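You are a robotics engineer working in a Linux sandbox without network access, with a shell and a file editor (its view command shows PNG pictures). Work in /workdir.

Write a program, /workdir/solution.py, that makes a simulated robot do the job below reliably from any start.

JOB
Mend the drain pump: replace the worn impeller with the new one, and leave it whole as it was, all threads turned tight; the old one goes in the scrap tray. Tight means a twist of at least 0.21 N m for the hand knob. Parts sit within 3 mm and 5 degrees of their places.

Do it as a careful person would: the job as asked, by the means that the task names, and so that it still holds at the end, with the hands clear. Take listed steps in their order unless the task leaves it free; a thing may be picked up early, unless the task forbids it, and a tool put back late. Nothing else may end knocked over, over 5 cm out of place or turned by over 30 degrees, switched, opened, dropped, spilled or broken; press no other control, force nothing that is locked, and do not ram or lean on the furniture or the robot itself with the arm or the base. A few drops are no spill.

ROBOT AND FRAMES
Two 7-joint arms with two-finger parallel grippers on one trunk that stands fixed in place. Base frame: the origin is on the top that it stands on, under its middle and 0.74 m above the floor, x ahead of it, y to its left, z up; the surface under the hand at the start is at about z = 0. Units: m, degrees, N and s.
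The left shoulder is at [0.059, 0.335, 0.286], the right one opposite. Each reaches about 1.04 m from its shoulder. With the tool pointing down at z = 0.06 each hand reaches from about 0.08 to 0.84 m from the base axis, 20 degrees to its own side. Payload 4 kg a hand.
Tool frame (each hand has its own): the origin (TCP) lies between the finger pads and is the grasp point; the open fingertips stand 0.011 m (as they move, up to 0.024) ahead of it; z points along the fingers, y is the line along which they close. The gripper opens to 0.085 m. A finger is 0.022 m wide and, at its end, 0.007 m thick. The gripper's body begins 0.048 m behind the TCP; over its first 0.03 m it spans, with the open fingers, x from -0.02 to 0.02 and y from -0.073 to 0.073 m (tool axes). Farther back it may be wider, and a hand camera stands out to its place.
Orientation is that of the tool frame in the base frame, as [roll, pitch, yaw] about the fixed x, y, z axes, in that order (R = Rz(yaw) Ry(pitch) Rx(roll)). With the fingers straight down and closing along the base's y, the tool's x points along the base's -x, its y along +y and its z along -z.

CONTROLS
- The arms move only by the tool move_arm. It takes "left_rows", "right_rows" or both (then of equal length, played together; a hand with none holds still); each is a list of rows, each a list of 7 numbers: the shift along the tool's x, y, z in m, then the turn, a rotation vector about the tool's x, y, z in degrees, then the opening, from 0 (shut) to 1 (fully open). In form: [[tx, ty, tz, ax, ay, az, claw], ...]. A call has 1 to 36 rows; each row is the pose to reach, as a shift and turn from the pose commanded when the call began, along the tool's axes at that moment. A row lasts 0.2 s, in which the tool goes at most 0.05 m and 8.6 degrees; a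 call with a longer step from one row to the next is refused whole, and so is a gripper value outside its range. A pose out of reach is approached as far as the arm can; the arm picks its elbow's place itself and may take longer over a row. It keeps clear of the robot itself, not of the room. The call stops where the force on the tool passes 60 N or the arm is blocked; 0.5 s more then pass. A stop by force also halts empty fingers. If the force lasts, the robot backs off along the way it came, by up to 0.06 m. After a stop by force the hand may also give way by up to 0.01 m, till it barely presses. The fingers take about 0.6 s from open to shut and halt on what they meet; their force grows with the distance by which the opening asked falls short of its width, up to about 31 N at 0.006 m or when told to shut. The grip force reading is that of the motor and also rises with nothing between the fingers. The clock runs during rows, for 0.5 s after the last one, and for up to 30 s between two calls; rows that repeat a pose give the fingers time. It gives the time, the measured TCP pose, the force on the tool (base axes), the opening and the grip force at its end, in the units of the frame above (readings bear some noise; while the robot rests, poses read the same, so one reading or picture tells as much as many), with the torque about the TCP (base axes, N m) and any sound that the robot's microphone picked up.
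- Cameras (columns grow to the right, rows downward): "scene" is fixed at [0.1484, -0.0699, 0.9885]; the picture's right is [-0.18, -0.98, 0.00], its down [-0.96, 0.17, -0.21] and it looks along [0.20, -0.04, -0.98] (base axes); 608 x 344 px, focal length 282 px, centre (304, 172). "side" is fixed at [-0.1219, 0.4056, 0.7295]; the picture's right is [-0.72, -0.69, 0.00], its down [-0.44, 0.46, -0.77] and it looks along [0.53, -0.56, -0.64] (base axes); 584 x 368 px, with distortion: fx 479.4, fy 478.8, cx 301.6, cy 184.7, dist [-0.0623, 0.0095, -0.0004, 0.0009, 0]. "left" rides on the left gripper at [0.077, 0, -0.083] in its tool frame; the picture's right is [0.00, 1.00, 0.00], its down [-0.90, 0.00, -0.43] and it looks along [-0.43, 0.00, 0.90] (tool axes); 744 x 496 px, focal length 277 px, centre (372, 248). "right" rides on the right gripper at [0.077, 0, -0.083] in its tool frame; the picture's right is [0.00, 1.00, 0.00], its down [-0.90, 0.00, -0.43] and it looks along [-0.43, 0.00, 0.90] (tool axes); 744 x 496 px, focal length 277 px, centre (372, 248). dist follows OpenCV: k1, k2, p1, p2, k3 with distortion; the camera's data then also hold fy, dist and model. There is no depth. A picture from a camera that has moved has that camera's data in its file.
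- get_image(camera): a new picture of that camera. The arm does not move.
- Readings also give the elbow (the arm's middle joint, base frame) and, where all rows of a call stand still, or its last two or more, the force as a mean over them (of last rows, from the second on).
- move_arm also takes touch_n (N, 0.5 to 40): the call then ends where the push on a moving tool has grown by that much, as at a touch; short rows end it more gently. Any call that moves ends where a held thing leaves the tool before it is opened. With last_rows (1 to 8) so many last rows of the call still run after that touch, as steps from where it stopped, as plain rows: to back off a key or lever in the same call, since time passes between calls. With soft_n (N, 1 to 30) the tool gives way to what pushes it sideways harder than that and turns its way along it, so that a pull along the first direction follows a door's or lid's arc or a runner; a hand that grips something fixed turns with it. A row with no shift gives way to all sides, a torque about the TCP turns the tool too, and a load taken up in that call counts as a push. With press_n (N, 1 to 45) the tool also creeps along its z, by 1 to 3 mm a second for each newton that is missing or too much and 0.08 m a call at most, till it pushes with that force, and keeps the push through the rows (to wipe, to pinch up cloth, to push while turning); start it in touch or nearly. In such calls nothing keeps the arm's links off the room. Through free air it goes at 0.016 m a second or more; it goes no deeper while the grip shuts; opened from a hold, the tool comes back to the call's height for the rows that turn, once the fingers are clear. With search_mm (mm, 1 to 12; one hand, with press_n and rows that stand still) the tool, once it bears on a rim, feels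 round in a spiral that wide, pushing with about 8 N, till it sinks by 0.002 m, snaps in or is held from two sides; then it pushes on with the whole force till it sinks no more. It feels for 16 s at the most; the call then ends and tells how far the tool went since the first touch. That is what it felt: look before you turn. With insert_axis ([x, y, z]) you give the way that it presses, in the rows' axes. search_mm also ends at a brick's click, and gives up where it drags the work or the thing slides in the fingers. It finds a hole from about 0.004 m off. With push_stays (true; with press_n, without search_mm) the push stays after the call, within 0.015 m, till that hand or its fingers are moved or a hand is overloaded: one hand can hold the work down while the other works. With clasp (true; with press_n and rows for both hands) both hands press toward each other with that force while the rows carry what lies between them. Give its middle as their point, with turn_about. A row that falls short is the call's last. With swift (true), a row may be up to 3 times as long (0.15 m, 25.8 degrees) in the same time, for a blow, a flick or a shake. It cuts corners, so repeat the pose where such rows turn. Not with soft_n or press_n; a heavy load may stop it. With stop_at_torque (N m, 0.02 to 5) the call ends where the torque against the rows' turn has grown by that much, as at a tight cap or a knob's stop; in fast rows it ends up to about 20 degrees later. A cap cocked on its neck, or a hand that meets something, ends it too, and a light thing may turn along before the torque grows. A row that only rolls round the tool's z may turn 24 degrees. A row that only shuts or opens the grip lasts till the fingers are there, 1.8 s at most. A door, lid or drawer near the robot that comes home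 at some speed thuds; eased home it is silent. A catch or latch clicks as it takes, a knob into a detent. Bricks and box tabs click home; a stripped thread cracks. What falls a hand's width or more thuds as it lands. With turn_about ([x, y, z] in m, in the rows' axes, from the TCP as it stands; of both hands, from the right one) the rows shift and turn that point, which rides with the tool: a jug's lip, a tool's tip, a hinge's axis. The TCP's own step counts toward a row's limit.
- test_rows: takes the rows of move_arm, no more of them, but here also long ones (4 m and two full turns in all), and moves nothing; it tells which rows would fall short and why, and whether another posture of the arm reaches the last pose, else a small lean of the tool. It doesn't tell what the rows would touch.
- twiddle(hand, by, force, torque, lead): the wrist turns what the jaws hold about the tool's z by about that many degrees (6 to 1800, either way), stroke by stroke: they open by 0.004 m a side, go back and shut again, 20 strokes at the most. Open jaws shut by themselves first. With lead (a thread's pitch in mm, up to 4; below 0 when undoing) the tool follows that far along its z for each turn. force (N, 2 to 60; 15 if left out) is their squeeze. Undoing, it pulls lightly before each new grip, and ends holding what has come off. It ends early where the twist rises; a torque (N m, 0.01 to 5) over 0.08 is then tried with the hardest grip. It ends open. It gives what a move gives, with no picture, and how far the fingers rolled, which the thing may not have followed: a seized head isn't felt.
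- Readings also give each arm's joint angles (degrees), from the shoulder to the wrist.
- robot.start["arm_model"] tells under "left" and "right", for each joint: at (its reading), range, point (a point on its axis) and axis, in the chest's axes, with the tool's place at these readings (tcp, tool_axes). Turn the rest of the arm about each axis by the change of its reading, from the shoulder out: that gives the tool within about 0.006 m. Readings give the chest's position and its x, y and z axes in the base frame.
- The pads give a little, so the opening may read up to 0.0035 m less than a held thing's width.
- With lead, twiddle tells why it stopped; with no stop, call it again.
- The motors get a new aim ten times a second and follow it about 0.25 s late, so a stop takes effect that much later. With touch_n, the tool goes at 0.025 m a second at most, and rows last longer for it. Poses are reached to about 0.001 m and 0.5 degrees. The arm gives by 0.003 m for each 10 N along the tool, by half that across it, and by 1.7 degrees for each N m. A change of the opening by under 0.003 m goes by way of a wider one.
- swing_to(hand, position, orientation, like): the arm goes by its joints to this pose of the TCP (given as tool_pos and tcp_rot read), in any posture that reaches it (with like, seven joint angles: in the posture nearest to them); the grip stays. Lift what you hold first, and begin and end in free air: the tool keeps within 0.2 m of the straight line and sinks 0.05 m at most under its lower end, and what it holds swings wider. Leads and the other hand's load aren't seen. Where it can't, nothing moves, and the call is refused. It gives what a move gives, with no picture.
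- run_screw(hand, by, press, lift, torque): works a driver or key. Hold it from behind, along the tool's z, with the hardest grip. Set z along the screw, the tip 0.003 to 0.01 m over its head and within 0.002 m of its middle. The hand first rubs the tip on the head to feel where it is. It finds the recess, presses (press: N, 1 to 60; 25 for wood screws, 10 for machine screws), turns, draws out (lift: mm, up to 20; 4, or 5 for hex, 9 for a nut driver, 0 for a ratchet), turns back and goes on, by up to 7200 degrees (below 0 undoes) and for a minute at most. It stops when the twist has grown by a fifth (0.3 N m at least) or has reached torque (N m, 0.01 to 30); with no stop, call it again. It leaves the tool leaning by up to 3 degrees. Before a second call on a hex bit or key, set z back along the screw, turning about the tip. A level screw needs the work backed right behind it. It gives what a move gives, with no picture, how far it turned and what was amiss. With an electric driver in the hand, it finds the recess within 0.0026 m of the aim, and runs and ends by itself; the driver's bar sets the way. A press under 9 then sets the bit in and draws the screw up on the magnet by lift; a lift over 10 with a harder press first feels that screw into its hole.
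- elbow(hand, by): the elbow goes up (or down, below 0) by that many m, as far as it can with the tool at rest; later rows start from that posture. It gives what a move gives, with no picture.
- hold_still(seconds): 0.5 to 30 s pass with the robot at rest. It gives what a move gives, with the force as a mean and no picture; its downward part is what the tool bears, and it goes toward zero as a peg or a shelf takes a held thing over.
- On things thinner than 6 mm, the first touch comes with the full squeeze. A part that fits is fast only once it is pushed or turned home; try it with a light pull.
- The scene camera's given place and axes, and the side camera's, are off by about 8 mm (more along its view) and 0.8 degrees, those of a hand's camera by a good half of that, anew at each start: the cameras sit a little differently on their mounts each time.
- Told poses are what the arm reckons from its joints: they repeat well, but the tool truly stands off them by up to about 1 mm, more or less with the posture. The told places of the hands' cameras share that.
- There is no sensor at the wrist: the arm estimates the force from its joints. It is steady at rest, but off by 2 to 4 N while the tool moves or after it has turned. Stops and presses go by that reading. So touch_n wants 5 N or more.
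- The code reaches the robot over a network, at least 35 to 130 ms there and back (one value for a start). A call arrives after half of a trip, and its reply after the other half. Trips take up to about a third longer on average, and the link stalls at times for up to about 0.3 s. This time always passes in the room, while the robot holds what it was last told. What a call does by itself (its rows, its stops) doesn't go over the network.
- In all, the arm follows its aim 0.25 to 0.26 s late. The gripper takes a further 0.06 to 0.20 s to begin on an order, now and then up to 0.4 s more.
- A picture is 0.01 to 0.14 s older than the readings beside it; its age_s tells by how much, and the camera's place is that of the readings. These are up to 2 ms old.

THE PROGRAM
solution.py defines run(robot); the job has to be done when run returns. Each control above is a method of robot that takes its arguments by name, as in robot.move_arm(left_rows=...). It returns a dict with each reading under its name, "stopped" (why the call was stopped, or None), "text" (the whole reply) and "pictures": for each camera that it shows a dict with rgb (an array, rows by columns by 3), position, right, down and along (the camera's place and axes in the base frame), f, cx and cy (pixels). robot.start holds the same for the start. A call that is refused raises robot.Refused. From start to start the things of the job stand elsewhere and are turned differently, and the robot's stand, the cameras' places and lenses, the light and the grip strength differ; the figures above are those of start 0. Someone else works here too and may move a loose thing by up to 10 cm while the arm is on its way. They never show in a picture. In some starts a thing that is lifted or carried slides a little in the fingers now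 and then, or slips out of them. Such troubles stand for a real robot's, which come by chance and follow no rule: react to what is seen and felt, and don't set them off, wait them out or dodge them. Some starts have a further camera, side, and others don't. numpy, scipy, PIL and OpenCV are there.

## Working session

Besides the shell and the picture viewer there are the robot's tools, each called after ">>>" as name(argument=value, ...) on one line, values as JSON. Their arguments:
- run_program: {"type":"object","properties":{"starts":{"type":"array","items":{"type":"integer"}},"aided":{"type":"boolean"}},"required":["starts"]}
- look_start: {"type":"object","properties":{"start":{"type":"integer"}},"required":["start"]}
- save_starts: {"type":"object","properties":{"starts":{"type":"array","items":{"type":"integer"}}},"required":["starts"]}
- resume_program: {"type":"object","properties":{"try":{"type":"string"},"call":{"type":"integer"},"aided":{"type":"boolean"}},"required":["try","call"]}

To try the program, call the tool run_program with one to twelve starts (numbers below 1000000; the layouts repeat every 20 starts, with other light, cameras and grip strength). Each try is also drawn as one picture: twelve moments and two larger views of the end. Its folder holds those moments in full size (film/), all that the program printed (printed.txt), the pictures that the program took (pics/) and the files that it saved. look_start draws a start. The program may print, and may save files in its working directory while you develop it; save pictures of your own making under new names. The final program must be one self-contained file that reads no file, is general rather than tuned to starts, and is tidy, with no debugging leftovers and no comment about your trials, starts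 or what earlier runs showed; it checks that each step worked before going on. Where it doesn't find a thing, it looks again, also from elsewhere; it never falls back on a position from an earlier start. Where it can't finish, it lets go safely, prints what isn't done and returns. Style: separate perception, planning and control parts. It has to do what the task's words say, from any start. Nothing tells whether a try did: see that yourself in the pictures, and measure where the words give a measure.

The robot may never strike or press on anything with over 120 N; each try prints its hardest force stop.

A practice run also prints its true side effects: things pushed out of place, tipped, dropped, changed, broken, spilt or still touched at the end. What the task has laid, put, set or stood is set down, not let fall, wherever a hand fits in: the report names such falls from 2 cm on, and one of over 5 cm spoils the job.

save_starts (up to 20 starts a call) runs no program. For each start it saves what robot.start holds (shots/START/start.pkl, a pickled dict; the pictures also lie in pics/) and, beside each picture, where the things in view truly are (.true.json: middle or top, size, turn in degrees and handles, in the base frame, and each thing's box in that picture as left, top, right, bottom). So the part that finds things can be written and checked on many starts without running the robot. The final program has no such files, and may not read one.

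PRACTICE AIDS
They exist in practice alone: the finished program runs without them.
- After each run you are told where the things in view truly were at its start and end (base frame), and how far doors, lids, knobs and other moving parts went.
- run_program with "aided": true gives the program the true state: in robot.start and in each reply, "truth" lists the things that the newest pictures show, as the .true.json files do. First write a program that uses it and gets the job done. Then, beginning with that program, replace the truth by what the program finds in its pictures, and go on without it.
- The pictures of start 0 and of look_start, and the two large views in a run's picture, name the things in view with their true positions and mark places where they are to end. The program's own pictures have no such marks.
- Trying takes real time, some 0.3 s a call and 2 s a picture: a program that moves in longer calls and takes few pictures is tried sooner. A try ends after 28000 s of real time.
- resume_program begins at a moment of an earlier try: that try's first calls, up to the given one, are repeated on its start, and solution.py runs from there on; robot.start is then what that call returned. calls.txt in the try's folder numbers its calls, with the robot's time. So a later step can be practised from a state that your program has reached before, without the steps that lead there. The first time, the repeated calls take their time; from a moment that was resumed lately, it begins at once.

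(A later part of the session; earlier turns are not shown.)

View /workdir/v/m1.png

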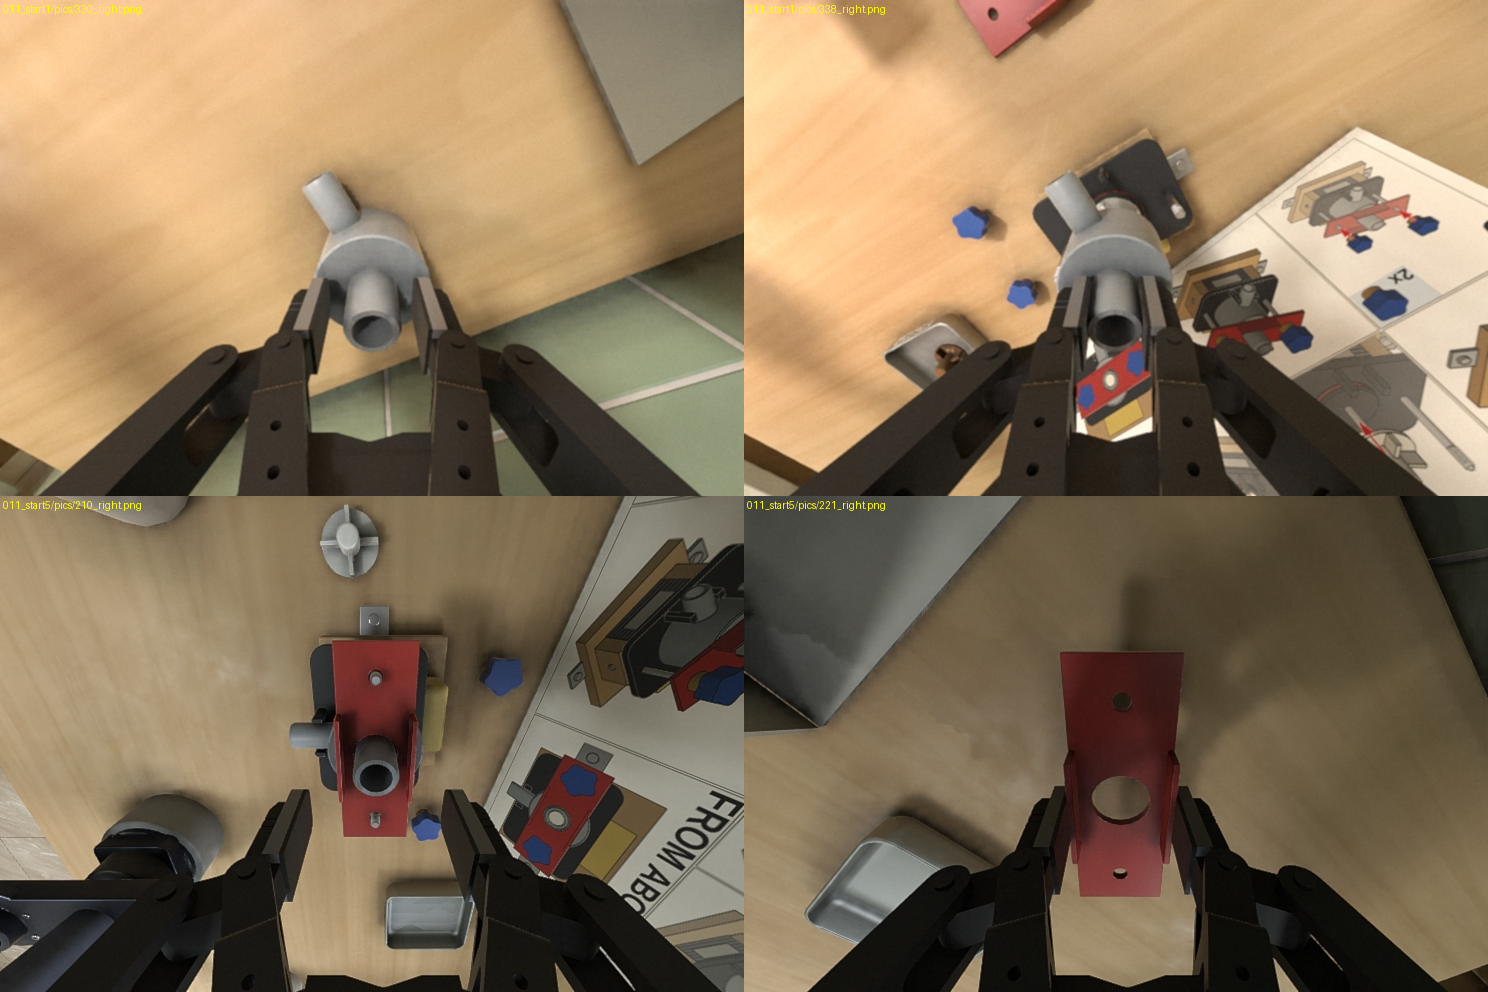

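```bash
cd /workdir && ls && cat build.sh && wc -l src/* && cat src/a_geometry.py src/b_models.py src/c_vision.py
```

```text
build.sh
dev.py
devtail.py
ds.py
e1.py
e2.py
e3.py
e4.py
e5.py
e6.py
e7.py
ed.py
knobs.py
lib0.py
lib1.py
mont.py
mounts.pkl
moved.py
pics
runs
shapefit.py
shots
solution.py
src
src_old
start0
t1.py
t10.py
t11.py
t12.py
t13.py
t14.py
t15.py
t16.py
t2.py
t3.py
t4.py
t5.py
t6.py
t7.py
t8.py
t9.py
v
#!/bin/bash
cd /workdir
if [ "$1" = final ]; then cat src/[a-z]_*.py > solution.py; else cat src/[a-z]_*.py $2 devtail.py > solution.py; fi
python -c "import solution" && wc -l solution.py
  187 src/a_geometry.py
   77 src/b_models.py
  292 src/c_vision.py
   90 src/d_scene.py
   91 src/e_planning.py
  155 src/f_control.py
  319 src/g_job.py
 1211 total
"""Mend the drain pump: open it, swap the impeller, close it and turn the knobs tight.

Lengths are in metres and angles in degrees.  A pose is a 4 x 4 matrix in the base frame.
"""
import copy
import itertools
import re
from dataclasses import dataclass
from functools import partial

import cv2
import numpy as np
from scipy.spatial import ConvexHull
from scipy.spatial.transform import Rotation


# ======================================================================================
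# Geometry
# ======================================================================================

def pose_of(position=(0.0, 0.0, 0.0), yaw=0.0, axes=None):
    pose = np.eye(4)
    c, s = np.cos(np.radians(yaw)), np.sin(np.radians(yaw))
    pose[:3, :3] = [[c, -s, 0], [s, c, 0], [0, 0, 1]] if axes is None else axes
    pose[:len(position), 3] = position
    return pose


def turned(rotvec):
    return Rotation.from_rotvec(rotvec, degrees=True).as_matrix()


def rotvec_of(axes):
    return Rotation.from_matrix(axes[:3, :3]).as_rotvec(degrees=True)


def hand_down(position, yaw, lean=0.0):
    """The tool with its fingers down; at yaw 0 its camera is on the robot's side."""
    return pose_of(position, yaw) @ pose_of(axes=turned((0, 180 - lean, 0)))


def raised(pose, by):
    return pose_of((0, 0, by)) @ pose


def at_height(pose, height):
    return raised(pose, height - pose[2, 3])


def yaw_of(pose):
    return np.degrees(np.arctan2(-pose[0, 1], pose[1, 1]))


def tilt_of(pose):
    return np.degrees(np.arccos(np.clip(abs(pose[2, 2]), 0, 1)))


def wrap(angle, period=360.0):
    return (angle + period / 2) % period - period / 2


def apply(pose, points):
    return points @ pose[:3, :3].T + pose[:3, 3]


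def apart(a, b):
    """Level distance between two poses."""
    return np.linalg.norm(a[:2, 3] - b[:2, 3])


def circle(radius, x=0.0, y=0.0, corners=48):
    angle = np.linspace(0, 2 * np.pi, corners, endpoint=False)
    radius = radius(angle) if callable(radius) else radius
    return np.c_[x + radius * np.cos(angle), y + radius * np.sin(angle)]


def rectangle(length, width, x=0.0, y=0.0, fillet=0.0):
    points = []
    for quarter, (sx, sy) in enumerate(((1, 1), (-1, 1), (-1, -1), (1, -1))):
        for angle in (quarter + np.linspace(0, 1, 5 if fillet else 1)) * np.pi / 2:
            points.append((x + sx * (length / 2 - fillet) + fillet * np.cos(angle),
                           y + sy * (width / 2 - fillet) + fillet * np.sin(angle)))
    return np.array(points)


class Prism:
    """A counter-clockwise outline drawn out from low to high along the z of its frame.

    shows: "contour" (only its silhouette is a reliable edge), "top" (the top rim as well),
    "rim" (a mere rim, as of a hole, that hides nothing) or "nothing" (it only hides).
    """

    def __init__(self, outline, low, high, shows="contour", frame=np.eye(4), spacing=0.0015, fillet=0.0):
        self.outline, self.low, self.high = np.asarray(outline, float), low, high
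        self.shows, self.frame, self.spacing, self.fillet = shows, frame, spacing, fillet
        sides = np.roll(self.outline, -1, axis=0) - self.outline
        lengths = np.linalg.norm(sides, axis=1)
        self.ways = sides / lengths[:, None]
        self.outward = np.c_[self.ways[:, 1], -self.ways[:, 0]]
        ends = np.cumsum(lengths)
        marks = np.arange(spacing / 2, ends[-1], spacing)
        self.side_of = np.searchsorted(ends, marks)
        along = marks - (ends - lengths)[self.side_of]
        self.ring = self.outline[self.side_of] + along[:, None] * self.ways[self.side_of]
        self.corners = apply(frame, np.array([(x, y, z) for z in (low, high) for x, y in self.outline]))
        self.planes = None
        if shows != "rim":
            self.planes = np.unique(ConvexHull(self.corners).equations.round(7), axis=0)

    def moved(self, pose):
        return Prism(self.outline, self.low, self.high, self.shows, pose @ self.frame, self.spacing, self.fillet)

    def skin(self):
        """Points spread over the prism's sides."""
        heights = np.linspace(self.low, self.high, int((self.high - self.low) / self.spacing) + 2)
        return apply(self.frame, np.array([(x, y, z) for z in heights for x, y in [*self.ring, *self.outline]]))

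    def edges(self, eye):
        """Points on the edges that face the eye, each with the edge's direction."""
        eye = apply(np.linalg.inv(self.frame), eye)
        facing = ((eye[:2] - self.outline) * self.outward).sum(axis=1) > 0
        rows = []
        for z, up in ((self.high, 1), (self.low, -1)):
            level = np.zeros(len(self.ring))
            points, ways = np.c_[self.ring, level + z], np.c_[self.ways[self.side_of], level]
            contour = facing[self.side_of] != (up * (eye[2] - z) > 0)
            corner = np.c_[self.outward[self.side_of], level + up]
            across = np.cross(ways, eye - points)
            across *= (np.sign((across * corner).sum(axis=1)) / np.linalg.norm(across, axis=1))[:, None]
            points += self.fillet * (np.where(contour[:, None], across, corner / np.sqrt(2)) - corner)
            rows.append(np.c_[points, ways][contour | (up > 0 and self.shows != "contour")])
            if self.shows == "rim":
                break
        heights = np.arange(self.low + self.spacing / 2, self.high, self.spacing)
        for x, y in self.outline[facing != np.roll(facing, 1)]:
            rows.append(np.array([(x, y, z, 0, 0, 1) for z in heights]).reshape(-1, 6))
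        rows = np.vstack(rows)
        return np.c_[apply(self.frame, rows[:, :3]), rows[:, 3:] @ self.frame[:3, :3].T]

    def hides(self, points, eye, margin):
        """Whether the sight line from each point to the eye passes through the prism."""
        depth = points @ self.planes[:, :3].T + self.planes[:, 3] - margin
        rate = (eye - points) @ self.planes[:, :3].T
        crossing = -depth / np.where(np.abs(rate) < 1e-12, 1e-12, rate)
        enter = np.where(rate <= -1e-12, crossing, 0).max(axis=1, initial=0)
        leave = np.where(rate > -1e-12, crossing, 1).min(axis=1, initial=1)
        return enter < leave


class Shape:
    """A rigid body made of prisms; it looks the same after a turn by period."""

    def __init__(self, prisms, period=360.0):
        self.prisms, self.period = prisms, period
        self.solids = [prism for prism in prisms if prism.planes is not None]
        corners = np.vstack([prism.corners for prism in prisms])
        self.footprint = ConvexHull(corners[:, :2]).equations
        self.radius = np.linalg.norm(corners[:, :2], axis=1).max()

    def moved(self, pose):
        return [prism.moved(pose) for prism in self.prisms]

    def hides(self, pose, points, eye, margin):
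        back = np.linalg.inv(pose)
        points, eye = apply(back, points), apply(back, eye)
        return np.any([solid.hides(points, eye, margin) for solid in self.solids], axis=0)

    def edges(self, pose, eye):
        """Points and directions of the edges that the body does not hide itself."""
        eye = apply(np.linalg.inv(pose), eye)
        edges = {prism: prism.edges(eye) for prism in self.prisms if prism.shows != "nothing"}
        owners = np.repeat(list(edges), [len(rows) for rows in edges.values()])
        rows = np.vstack(list(edges.values()))
        hidden = np.any([solid.hides(rows[:, :3], eye, 0.0001) & (owners != solid) for solid in self.solids], axis=0)
        return apply(pose, rows[~hidden, :3]), rows[~hidden, 3:] @ pose[:3, :3].T

    def distance(self, pose, points):
        """A lower bound of each point's distance from the body; below zero inside it."""
        points = apply(np.linalg.inv(pose), points)
        return np.min([(points @ s.planes[:, :3].T + s.planes[:, 3]).max(axis=-1) for s in self.solids], axis=0)

    def level_distance(self, pose, points):
        """The same, as seen from above."""
        points = apply(np.linalg.inv(pose), points)
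        return (points[:, :2] @ self.footprint[:, :2].T + self.footprint[:, 2]).max(axis=1)


# ======================================================================================
# What the things look like.  Each origin lies in the middle of the thing's foot.
# ======================================================================================

ALONG_X = pose_of(axes=[[0, 0, 1], [1, 0, 0], [0, 1, 0]])
ALONG_Y = pose_of(axes=[[1, 0, 0], [0, 0, -1], [0, 1, 0]])

IMPELLER_SEAT = pose_of((0, 0, 0.064))
HOUSING_SEAT = pose_of((0, 0, 0.058))
PLATE_SEAT = pose_of((0, 0, 0.0998))
KNOB_SEATS = [pose_of((0, y, 0.104)) for y in (0.046, -0.046)]
TRAY_FLOOR = 0.004
THREAD_PITCH = 0.001
THREAD_LENGTH = 0.006

KNOB = Shape([Prism(circle(lambda a: 0.0145 + 0.0015 * np.cos(5 * a), corners=60), 0.0107, 0.025,
                    spacing=0.001, fillet=0.0016),
              Prism(circle(0.009, corners=12), 0.0, 0.010, "nothing")], period=72)
PLATE = Shape([Prism(rectangle(0.044, 0.128), 0.0, 0.004, spacing=0.002, fillet=0.0006)]
              + [Prism(rectangle(0.003, 0.051, x=x), 0.002, 0.016, spacing=0.002, fillet=0.0006)
                 for x in (0.0205, -0.0205)], period=180)
HOUSING = Shape([Prism(circle(0.0292), 0.0, 0.042, "top", fillet=0.0005),
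                 Prism(circle(0.0121), 0.038, 0.072, fillet=0.002),
                 Prism(circle(0.0083), 0.072, 0.0722, "rim", spacing=0.001),
                 Prism(circle(0.009, y=0.0167), -0.056, -0.025, frame=ALONG_X)])
IMPELLER = Shape([Prism(circle(0.021), 0.0, 0.0035, fillet=0.0005),
                  Prism(circle(0.0075), 0.002, 0.028, "top", fillet=0.002),
                  Prism(rectangle(0.041, 0.003), 0.002, 0.012, "top"),
                  Prism(rectangle(0.003, 0.041), 0.002, 0.012, "top")], period=90)
TRAY = Shape([Prism(rectangle(0.109, 0.109, fillet=0.014), 0.0235, 0.0235, "rim", spacing=0.004)]
             + [Prism(rectangle(0.002, 0.100, x=0.052), 0.0, 0.021, "nothing", pose_of(yaw=yaw))
                for yaw in (0, 90, 180, 270)], period=90)
LEAFLET = Shape([Prism([(0, 0), (0.193, 0), (0.0965, 0.265)], -0.21, 0.21, frame=ALONG_Y, spacing=0.008)])
LEAFLET_FOOT = Prism(rectangle(0.02, 0.42, x=0.01), 0.0, 0.001, spacing=0.004)
PUMP_BASE = Shape([Prism(rectangle(0.0797, 0.1158, x=-0.004, fillet=0.012), 0.052, 0.058, spacing=0.003, fillet=0.001),
                   Prism(rectangle(0.098, 0.122, x=0.011), 0.0, 0.012, "nothing"),
                   Prism(rectangle(0.024, 0.166), 0.0, 0.005, "nothing"),
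                   Prism(rectangle(0.080, 0.060, x=0.015), 0.012, 0.046, "nothing")]
                  + [Prism(circle(0.003, *seat[:2, 3], corners=8), 0.058, 0.113, "nothing") for seat in KNOB_SEATS])
PUMP = Shape(PLATE.moved(PLATE_SEAT) + HOUSING.moved(HOUSING_SEAT) + PUMP_BASE.prisms
             + [Prism(circle(0.017, corners=12), 0.0, 0.025, "nothing", seat) for seat in KNOB_SEATS])
COLUMN = Shape([Prism(circle(0.06, corners=12), 0.0, 0.35, "nothing")])
WRIST = Shape([Prism(rectangle(0.075, 0.05, x=0.0675), -0.115, -0.070, spacing=0.012),
               Prism(circle(0.05, corners=12), -0.26, -0.090, spacing=0.025)])


def fingertips(opening):
    """How far the fingertips stand ahead of the tool's origin."""
    return 0.0247 - 1.25 * opening ** 2 - 85 * opening ** 4


def hand_shape(opening):
    """The fingers and their links in the tool frame."""
    half, tip = opening / 2, fingertips(opening)
    pad = np.array([(half, tip), (half, tip - 0.040), (half + 0.016, tip - 0.040), (half + 0.008, tip)])
    link = np.array([(half, tip - 0.042), (0.0, -0.052), (0.0, -0.090), (0.073, -0.090), (half + 0.026, tip - 0.044)])
    return Shape([Prism(outline * (side, 1), -width, width, frame=ALONG_X, spacing=0.008)
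                  for outline, width in ((pad, 0.011), (link, 0.018)) for side in (1, -1)])


@dataclass
class Grip:
    """How a part is held from above."""
    height: float   # of the tool's origin over the part's foot
    width: float    # what the opening reads with the part held
    opening: float  # of the fingers on their way to the part and away from it
    yaws: range     # of the tool against the part
    draw: float     # how far the part must rise to be clear of its seat
    spin: float     # how far it may turn between the pads


KNOB_GRIP = Grip(0.0325, 0.030, 0.039, range(-180, 180, 36), 0.015, 2)
PLATE_GRIP = Grip(0.026, 0.044, 0.058, range(-90, 180, 180), 0.040, 0.5)
HOUSING_GRIP = Grip(0.070, 0.024, 0.040, range(-180, 180, 30), 0.045, 10)
IMPELLER_GRIP = Grip(0.040, 0.015, 0.030, range(-180, 180, 30), 0.028, 10)


# ======================================================================================
# Perception
# ======================================================================================

CONVINCING = 0.42
HOPS = np.array([0.002, 0.002, 0.003, 5, 5, 5])


class Mount:
    """How a camera sits on its hand: the told place in the tool frame, and that place's error."""

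    DOUBT = np.array([0.004, 0.004, 0.008, 0.5, 0.5, 0.5])

    def __init__(self, picture, tool):
        axes = np.array([picture[key] for key in ("right", "down", "along")]).T
        self.told = np.linalg.inv(tool) @ pose_of(picture["position"], axes=turned(rotvec_of(axes)))
        self.error = np.zeros(6)


def nudge(change):
    return pose_of(change[:3], axes=turned(change[3:]))


def sample(image, pixels):
    """Bilinear values at pixels (..., 2)."""
    grid = pixels.reshape(len(pixels), -1, 2).astype(np.float32)
    values = cv2.remap(image, grid, None, cv2.INTER_LINEAR, borderMode=cv2.BORDER_REPLICATE)
    return values.reshape(pixels.shape[:-1] + image.shape[2:])


def edge_field(tones):
    """Each pixel's edge direction as a doubled-angle vector, of length 1 for a clear edge."""
    logs = np.log(tones + 30)
    dx = cv2.Scharr(logs, cv2.CV_32F, 1, 0, scale=1 / 32)
    dy = cv2.Scharr(logs, cv2.CV_32F, 0, 1, scale=1 / 32)
    xx, yy, xy = (dx * dx).sum(axis=2), (dy * dy).sum(axis=2), (dx * dy).sum(axis=2)
    return np.dstack([xx - yy, 2 * xy]) / (xx + yy + 0.04 ** 2)[..., None]


def doubled(normals):
    return np.c_[normals[:, 0] ** 2 - normals[:, 1] ** 2, 2 * normals[:, 0] * normals[:, 1]]


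def hues_beside_wood(tones):
    """How much warmer and how much redder each pixel is than the table in the same picture."""
    logs = np.log(tones + 8)
    hues = logs[..., :1] - logs[..., [2, 1]]
    wooden = (hues[..., 0] > 0.3) & (hues[..., 1] < 0.35) & (tones[..., 0] > 60)
    return np.ascontiguousarray(hues - (np.median(hues[wooden], axis=0) if wooden.any() else 0))


def ramp(value, none, full):
    return np.clip((value - none) / (full - none), 0, 1)


def greyness(hues):
    return ramp(hues[..., 0], -0.08, -0.24) * ramp(hues[..., 0], -0.9, -0.7)


def blueness(hues):
    return ramp(hues[..., 0], -0.6, -0.8)


def redness(hues):
    return ramp(hues[..., 1], 0.12, 0.3)


def brownness(hues):
    return ramp(hues[..., 0], -0.2, -0.05) * ramp(hues[..., 1], 0.45, 0.3)


class Look:
    """How a thing is recognised: its shape, its tint, and one level outline as a landmark.

    The landmark repeats after a turn by period (0 if it is round); sides picks a part of it.
    """

    def __init__(self, shape, tint, landmark, period, sides=None):
        self.shape, self.tint, self.period = shape, tint, period
        self.height = landmark.corners[:, 2].max()
        used = np.isin(landmark.side_of, sides or landmark.side_of)
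        self.ring, self.outward = landmark.ring[used], landmark.outward[landmark.side_of[used]]
        self.radius = np.linalg.norm(self.ring, axis=1).max()
        self.cell = max(0.0015, self.radius / 60)

    def template(self, yaw):
        axes = pose_of(yaw=yaw)[:2, :2]
        ring, outward = self.ring @ axes.T / self.cell, self.outward @ axes.T
        half = int(self.radius / self.cell) + 4
        template = np.zeros((2 * half + 1, 2 * half + 1, 3), np.float32)
        for shift, layers, value in ((0, slice(2), doubled(outward)), (-2, 2, 1), (2, 2, -1)):
            i, j = (np.round(ring + shift * outward).astype(int) + half).T
            np.add.at(template, (j, i, layers), value)
        return template / len(ring)

    def template_yaws(self):
        return np.arange(0, self.period or 1, np.degrees(2 * self.cell / self.radius))


class View:
    """One picture with its camera, and the bodies known to stand in its way."""

    def __init__(self, picture, tool, mount, screens):
        self.rgb = np.asarray(picture["rgb"], np.float32)
        self.tones = cv2.GaussianBlur(self.rgb, (0, 0), 0.7)
        self.field = edge_field(self.tones)
        self.hues = hues_beside_wood(self.tones)
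        self.focal, self.middle = picture["f"], np.array([picture["cx"], picture["cy"]]) - 0.5
        self.tool, self.mount, self.screens = tool, mount, screens

    @property
    def pose(self):
        return self.tool @ self.mount.told @ nudge(self.mount.error)

    def behind(self, bodies):
        view = copy.copy(self)
        view.screens = self.screens + bodies
        return view

    def project(self, points):
        local = apply(np.linalg.inv(self.pose), points)
        return self.middle + self.focal * local[..., :2] / np.maximum(local[..., 2:], 1e-3)

    def shows(self, points):
        pixels = self.project(points)
        seen = np.all((pixels > 3) & (pixels < np.array(self.rgb.shape[1::-1]) - 4), axis=1)
        for shape, pose in self.screens:
            seen[seen] = ~shape.hides(pose, points[seen], self.pose[:3, 3], 0.0015)
        return seen

    def outline(self, shape, pose):
        """The visible edge points of a body: in space, in the picture, and their normals there."""
        points, ways = shape.edges(pose, self.pose[:3, 3])
        seen = self.shows(points)
        points, ways = points[seen], ways[seen]
        pixels = self.project(points)
        run = self.project(points + 1e-4 * ways) - pixels
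        run /= np.linalg.norm(run, axis=1, keepdims=True) + 1e-12
        return points, pixels, np.c_[run[:, 1], -run[:, 0]]

    def edge_scores(self, shape, pose):
        _, pixels, normals = self.outline(shape, pose)
        return (sample(self.field, pixels) * doubled(normals)).sum(axis=1) if len(pixels) else np.zeros(0)

    def nearest_edges(self, pixels, normals, reach):
        """How far along each normal the likeliest edge lies, and how clear it is (0 to 1)."""
        steps = np.arange(-reach - 1, reach + 1.25, 0.5)
        profile = sample(self.tones, pixels[:, None] + steps[:, None] * normals[:, None])
        slope = np.linalg.norm(profile[:, 2:] - profile[:, :-2], axis=2)
        before, here, after = slope[:, :-2], slope[:, 1:-1], slope[:, 2:]
        steps = steps[2:-2]
        merit = np.where((here >= before) & (here > after), here, 0) * np.exp(-(steps / reach) ** 2)
        best = np.arange(len(pixels)), merit.argmax(axis=1)
        bend = np.minimum(before[best] - 2 * here[best] + after[best], -1e-6)
        offset = steps[best[1]] + 0.25 * np.clip((before[best] - after[best]) / bend, -1, 1)
        return offset, merit[best] ** 2 / (merit[best] ** 2 + 12.0 ** 2)


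def refine(shape, pose, views, doubt, change=np.zeros(6), mount=None):
    """The change of pose that pulls a body's edges onto those in the pictures.

    doubt says how far the pose may be off along and about its own axes.  With a mount, that
    camera's error is adjusted too.
    """
    scale = np.r_[doubt, Mount.DOUBT if mount else np.zeros(6)]
    for reach in (4, 3, 2, 2, 1.5):
        now = pose @ nudge(change)
        state = np.r_[change, mount.error if mount else np.zeros(6)] / np.maximum(scale, 1e-12)
        matrix, vector = np.eye(12), -state
        for view in views:
            points, pixels, normals = view.outline(shape, now)
            if len(points) < 10:
                continue
            offset, clarity = view.nearest_edges(pixels, normals, reach)
            weight = clarity / (1 + (3 * offset / reach) ** 2) ** 2
            local = apply(np.linalg.inv(view.pose), points)
            pull = np.c_[normals, -(normals * local[:, :2]).sum(axis=1) / local[:, 2]] * view.focal / local[:, 2:]
            own_pull = pull @ view.pose[:3, :3].T @ pose[:3, :3]
            lever = (points - now[:3, 3]) @ pose[:3, :3]
            rows = scale * np.c_[own_pull, np.radians(np.cross(lever, own_pull)), -pull, -np.radians(np.cross(local, pull))]
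            matrix += rows.T @ (weight[:, None] * rows)
            vector += rows.T @ (weight * offset)
        step = scale * np.linalg.solve(matrix, vector)
        change = change + step[:6]
        if mount:
            mount.error = mount.error + step[6:]
    return change


def edge_scores(look, pose, views):
    """For each visible point of the thing's edges, how well the picture bears it out."""
    return np.concatenate([view.edge_scores(look.shape, pose) for view in views])


def support(look, pose, views):
    return (edge_scores(look, pose, views) - 0.25).sum()


def agreement(look, pose, views):
    """How well edges and tint bear out the thing at this pose, from 0 to 1."""
    inside = apply(pose, np.c_[look.ring - 2.5 * look.cell * look.outward, np.full(len(look.ring), look.height)])
    seen = np.array([view.shows(inside) for view in views])
    tints = np.array([look.tint(sample(view.hues, view.project(inside))) for view in views])
    edges = edge_scores(look, pose, views)
    if seen.any(axis=0).mean() < 0.25 or len(edges) < 25:
        return 0.0
    return edges.mean() * ramp(tints[seen].mean(), 0.1, 0.5)


def fit(look, pose, views, doubt):
    """The best supported pose close to a given one, or None if the thing isn't there."""
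    hops = [sign * hop for hop in np.diag(HOPS * (np.array(doubt) >= HOPS)) if hop.any() for sign in (1, -1)]
    change = refine(look.shape, pose, views, doubt)
    for _ in range(4):
        rivals = [change] + [refine(look.shape, pose, views, doubt, change + hop) for hop in hops]
        supports = [support(look, pose @ nudge(rival), views) for rival in rivals]
        if max(supports) <= supports[0] + 0.02 * abs(supports[0]):
            break
        change = rivals[np.argmax(supports)]
    pose = pose @ nudge(change)
    return pose if agreement(look, pose, views) >= CONVINCING else None


def plan_view(look, views, grid):
    """Edges and tint at the points of a level grid, averaged over the pictures that show them."""
    coarse = grid[1::3, 1::3]
    layers, count = 0.0, 0.0
    for view in views:
        seen = view.shows(coarse.reshape(-1, 3)).reshape(coarse.shape[:2]).astype(np.float32)
        seen = cv2.resize(seen, grid.shape[1::-1])[..., None]
        pixels = view.project(grid)
        layers += seen * np.dstack([edge_field(sample(view.tones, pixels)), look.tint(sample(view.hues, pixels))])
        count += seen
    return layers / np.maximum(count, 1)


def candidates(look, views, around, span):
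    """The likeliest upright poses of a thing within span of a place and level with it."""
    steps = np.arange(-span - look.radius - 4 * look.cell, span + look.radius + 5 * look.cell, look.cell)
    grid = np.dstack(np.meshgrid(steps, steps, look.height)) + around[:3, 3]
    layers = plan_view(look, views, grid)
    best, best_yaw = -1.0, 0.0
    for yaw in look.template_yaws():
        template = look.template(yaw)
        score = cv2.matchTemplate(layers, template, cv2.TM_CCORR)
        best, best_yaw = np.maximum(best, score), np.where(score > best, yaw, best_yaw)
    least = max(0.5, 0.7 * best.max())
    for _ in range(6):
        j, i = np.unravel_index(best.argmax(), best.shape)
        if best[j, i] < least:
            return
        x, y = grid[j + len(template) // 2, i + len(template) // 2, :2]
        yield pose_of((x, y, around[2, 3]), best_yaw[j, i])
        cv2.circle(best, (int(i), int(j)), 3, -1.0, -1)


def find(look, views, around, span, rise=0.0):
    """The pose of a thing within span of a place, or None; rise says how far its height may be off."""
    doubt, merit = (0.01, 0.01, rise, 0, 0, 10), partial(support, look, views=views)
    poses = []
    for pose in candidates(look, views, around, span):
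        pose = max((pose @ pose_of(yaw=yaw) for yaw in np.arange(0, look.shape.period, look.period or 6)), key=merit)
        poses.append(pose @ nudge(refine(look.shape, pose, views, doubt)))
    return fit(look, max(poses, key=merit), views, doubt) if poses else None


def calibrate(mount, pump, views):
    """Work out the camera's mounting error and the pump's pose from views all round the pump."""
    look = LOOKS["pump"]
    sightings = [(view, find(look, [view], pump, 0.03, rise=0.02)) for view in views]
    sightings = [(view, pose) for view, pose in sightings if pose is not None]
    if len(sightings) < 3:
        return None
    rows = np.vstack([np.c_[np.eye(3, 2), -view.pose[:3, :3]] for view, _ in sightings])
    solution = np.linalg.lstsq(rows, np.concatenate([pose[:3, 3] for _, pose in sightings]), rcond=None)[0]
    mount.error[:3] += solution[2:]
    pump = max((pose_of(solution[:2], yaw_of(pose)) for _, pose in sightings), key=partial(support, look, views=views))
    for _ in range(3):
        pump = pump @ nudge(refine(look.shape, pump, views, (0.01, 0.01, 0, 0, 0, 5), mount=mount))
    return pump if min(agreement(look, pump, [view]) for view in views) >= CONVINCING else None


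LOOKS = {
    "pump": Look(PUMP, redness, PUMP.prisms[0], 180),
    "leaflet": Look(LEAFLET, greyness, LEAFLET_FOOT, 360, sides=[1]),
    "scrap tray": Look(TRAY, greyness, TRAY.prisms[0], 90),
    "new impeller": Look(IMPELLER, greyness, IMPELLER.prisms[0], 0),
    "worn impeller": Look(IMPELLER, brownness, IMPELLER.prisms[0], 0),
    "pump housing": Look(HOUSING, greyness, HOUSING.prisms[0], 0),
    "clamp plate": Look(PLATE, redness, PLATE.prisms[0], 180),
    "hand knob": Look(KNOB, blueness, KNOB.prisms[0], 72),
}
```

```bash
cd /workdir && cat src/d_scene.py src/e_planning.py
```

```text
TABLE_MIDDLE, TABLE_SPAN = pose_of((0.35, 0.0)), 0.42


class Thing:
    """Something on the table; a part of the pump also has a grip and a seat in the pump's frame."""

    def __init__(self, name, grip=None, seat=None):
        self.name, self.look, self.grip, self.seat = name, LOOKS[name], grip, seat
        self.pose = None
        self.seated = False


class Scene:
    """Where everything was last seen."""

    def __init__(self, columns):
        self.columns = [(COLUMN, pose_of(column)) for column in columns]
        self.pump = None
        self.leaflet, self.tray = Thing("leaflet"), Thing("scrap tray")
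        self.new = Thing("new impeller", IMPELLER_GRIP, IMPELLER_SEAT)
        self.worn = Thing("worn impeller", IMPELLER_GRIP, IMPELLER_SEAT)
        self.housing = Thing("pump housing", HOUSING_GRIP, HOUSING_SEAT)
        self.plate = Thing("clamp plate", PLATE_GRIP, PLATE_SEAT)
        self.knobs = [Thing("hand knob", KNOB_GRIP, seat) for seat in KNOB_SEATS]
        self.things = [self.leaflet, self.tray, self.new, self.worn, self.housing, self.plate, *self.knobs]

    def place_pump(self, pose):
        self.pump = pose
        for part in (self.worn, self.housing, self.plate, *self.knobs):
            part.pose, part.seated = self.seat(part), True

    def seat(self, part):
        return self.pump @ part.seat

    def bodies(self, but=None):
        """Shape and pose of all that stands on the table."""
        known = [(thing.look.shape, thing.pose) for thing in self.things if thing is not but and thing.pose is not None]
        return self.columns + [(PUMP_BASE, self.pump)] + known

    def views_of(self, thing, views):
        return [view.behind(self.bodies(but=thing)) for view in views]

    def sight(self, thing, views):
        """Look for a thing where it was, in its seat and then all over the table; tell if it was found."""
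        views = self.views_of(thing, views)
        places = []
        if thing.pose is not None:
            places += [(thing.pose, 0.012), (at_height(thing.pose, 0), 0.13)]
        if thing.seat is not None:
            places.append((self.seat(thing), 0.006))
        for around, span in places + [(TABLE_MIDDLE, TABLE_SPAN)]:
            pose = find(thing.look, views, around, span, rise=0.005 if around[2, 3] > 0.01 else 0.0)
            if pose is not None:
                self.note(thing, pose)
                return True
        return False

    def note(self, thing, pose):
        thing.pose, thing.seated = pose, False
        if thing.seat is not None:
            seat = self.seat(thing)
            play = THREAD_LENGTH if thing in self.knobs else 0.0
            if apart(pose, seat) < 0.004 and -0.0045 < pose[2, 3] - seat[2, 3] < 0.0045 + play:
                thing.pose, thing.seated = pose_of(seat[:3, 3], yaw_of(pose)), True

    def still_there(self, part, view):
        pose = fit(part.look, part.pose, self.views_of(part, [view]), (0.003, 0.003, 0, 0, 0, 4))
        return pose is not None and apart(pose, part.pose) < 0.003

    def in_fingers(self, part, expected, view):
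        """The pose of a held part, which may have slid down or spun; None if it isn't seen there."""
        views = self.views_of(part, [view])
        slid = [raised(expected, by) for by in np.arange(-0.014, 0.005, 0.002)]
        pose = max(slid, key=partial(support, part.look, views=views))
        return fit(part.look, pose, views, (0.0003, 0.0003, 0.004, 0, 0, part.grip.spin))

    def sits_true(self, part):
        turn = wrap(yaw_of(part.pose) - yaw_of(self.seat(part)), part.look.shape.period)
        return part.seated and (part in self.knobs or abs(turn) < 4)

    def in_tray(self, part):
        x, y, z = (np.linalg.inv(self.tray.pose) @ part.pose)[:3, 3]
        return max(abs(x), abs(y)) < 0.035 and z < 0.01

    def bare(self, points, views):
        """Whether each point looks like plain table top in most of the pictures that show it."""
        votes = [view.shows(points) * (brownness(sample(view.hues, view.project(points))) - 0.5) for view in views]
        return np.sum(votes, axis=0) > 0


# ======================================================================================
# Planning
# ======================================================================================

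CARRY_HEIGHT = 0.20
LOOKOUTS = [hand_down((0.30, y, 0.33), yaw) for y, yaw in ((-0.12, 0), (0.12, 0), (0.15, 180), (-0.15, 180))]
PARKING = (0.36, 0.50, 0.42)
WRIST_RANGE = 165
STROKE = 288


class Setback(Exception):
    """A step didn't work out."""


def rounds_of(pump):
    """Tool poses from which the camera sees the pump from four sides and from straight above."""
    sides = [hand_down((0, 0, 0.175), yaw) for yaw in (0, -90, -180, -270)]
    return [at_height(pump, 0) @ pose for pose in [hand_down((0.035, 0, 0.175), 0, -25)] + sides]


class Planner:
    """Chooses grasps and places that the arm reaches and where the hand has room."""

    def __init__(self, scene, arm):
        self.scene, self.arm = scene, arm

    def choose(self, options, opening, part):
        """Of (tool pose, cost) pairs, the pose that is cheapest once room and turning are counted in."""
        hand = np.vstack([prism.skin() for prism in hand_shape(opening).prisms + WRIST.prisms])
        ranked = []
        for tool, cost in options:
            points = apply(tool, hand)
            room = min(shape.distance(pose, points).min() for shape, pose in self.scene.bodies(but=part))
            if room > -0.002 and points[:, 2].min() > 0 and abs(self.arm.twist(tool)) < WRIST_RANGE:
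                ranked.append((cost + 3000 * max(0, 0.015 - room) + abs(self.arm.turn_to(tool)) / 30, tool))
        ranked.sort(key=lambda entry: entry[0])
        return next((tool for _, tool in ranked if self.arm.reaches(tool)), None)

    def grasp(self, part):
        """The tool's pose for taking a part; it leans only where no upright grasp will do."""
        grip, pads = part.grip, 0.018
        for lean in (0, 10, 20, 30):
            options = [(part.pose @ hand_down((0, 0, grip.height - pads), yaw, way) @ pose_of((0, 0, -pads)),
                        abs(wrap(yaw, part.look.shape.period)) * grip.spin / 30)
                       for yaw in grip.yaws for way in {lean, -lean}]
            tool = self.choose(options, grip.opening, part)
            if tool is not None:
                return tool
        raise Setback(f"the hand can't get at the {part.name}")

    def stud_grasp(self, knob, twist):
        """The tool's pose on the flats of a knob on its stud, with the wrist near this twist."""
        position = raised(self.scene.seat(knob), THREAD_LENGTH + knob.grip.height)[:3, 3]
        yaw = yaw_of(self.arm.upright(position, twist))
        return hand_down(position, yaw + wrap(yaw_of(knob.pose) - yaw, knob.grip.yaws.step))

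    def delivery(self, part, held, place, turns):
        """The tool's pose that has the held part at a place, turned by any of these angles."""
        options = [(place @ pose_of(yaw=turn) @ np.linalg.inv(held), 0) for turn in turns]
        return self.choose(options, part.grip.opening, part)

    def into_seat(self, part, held):
        tool = self.delivery(part, held, self.scene.seat(part), np.arange(0, 360, part.look.shape.period))
        if tool is None:
            raise Setback(f"the {part.name} can't be fitted with this grasp")
        return tool

    def into_tray(self, part, held):
        tool = self.delivery(part, held, at_height(self.scene.tray.pose, TRAY_FLOOR), range(0, 360, 30))
        if tool is None:
            raise Setback("the hand can't get at the scrap tray")
        return tool

    def onto_table(self, part, held, views):
        """The tool's pose that has the held part on a free spot near the pump, well within reach."""
        radius = part.look.shape.radius
        spots = np.array(list(itertools.product(np.arange(0.14, 0.6, 0.01), np.arange(-0.4, 0.4, 0.01), [0.0])))
        gap = np.min([shape.level_distance(pose, spots) for shape, pose in self.scene.bodies(but=part)], axis=0) - radius
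        crowd = np.min([shape.level_distance(pose, spots) for shape, pose in self.scene.columns], axis=0)
        reach = np.linalg.norm(spots[:, :2] - self.arm.shoulder, axis=1)
        bare = np.mean([self.scene.bare(spots + (x, y, 0), views) for x, y in circle(radius, corners=8)], axis=0)
        cost = (np.linalg.norm(spots - self.scene.pump[:3, 3], axis=1) + 0.3 * ramp(gap, 0.045, 0.01)
                + 0.3 * ramp(crowd, 0.2, 0.08) + 0.5 * ramp(abs(reach - 0.47), 0.14, 0.24) + 0.5 * (1 - bare))
        for spot in spots[gap > 0.01][np.argsort(cost[gap > 0.01])[:60:3]]:
            tool = self.delivery(part, held, pose_of(spot, yaw_of(self.scene.pump)), range(0, 360, 45))
            if tool is not None:
                return tool
        raise Setback(f"there is no free spot for the {part.name}")
```

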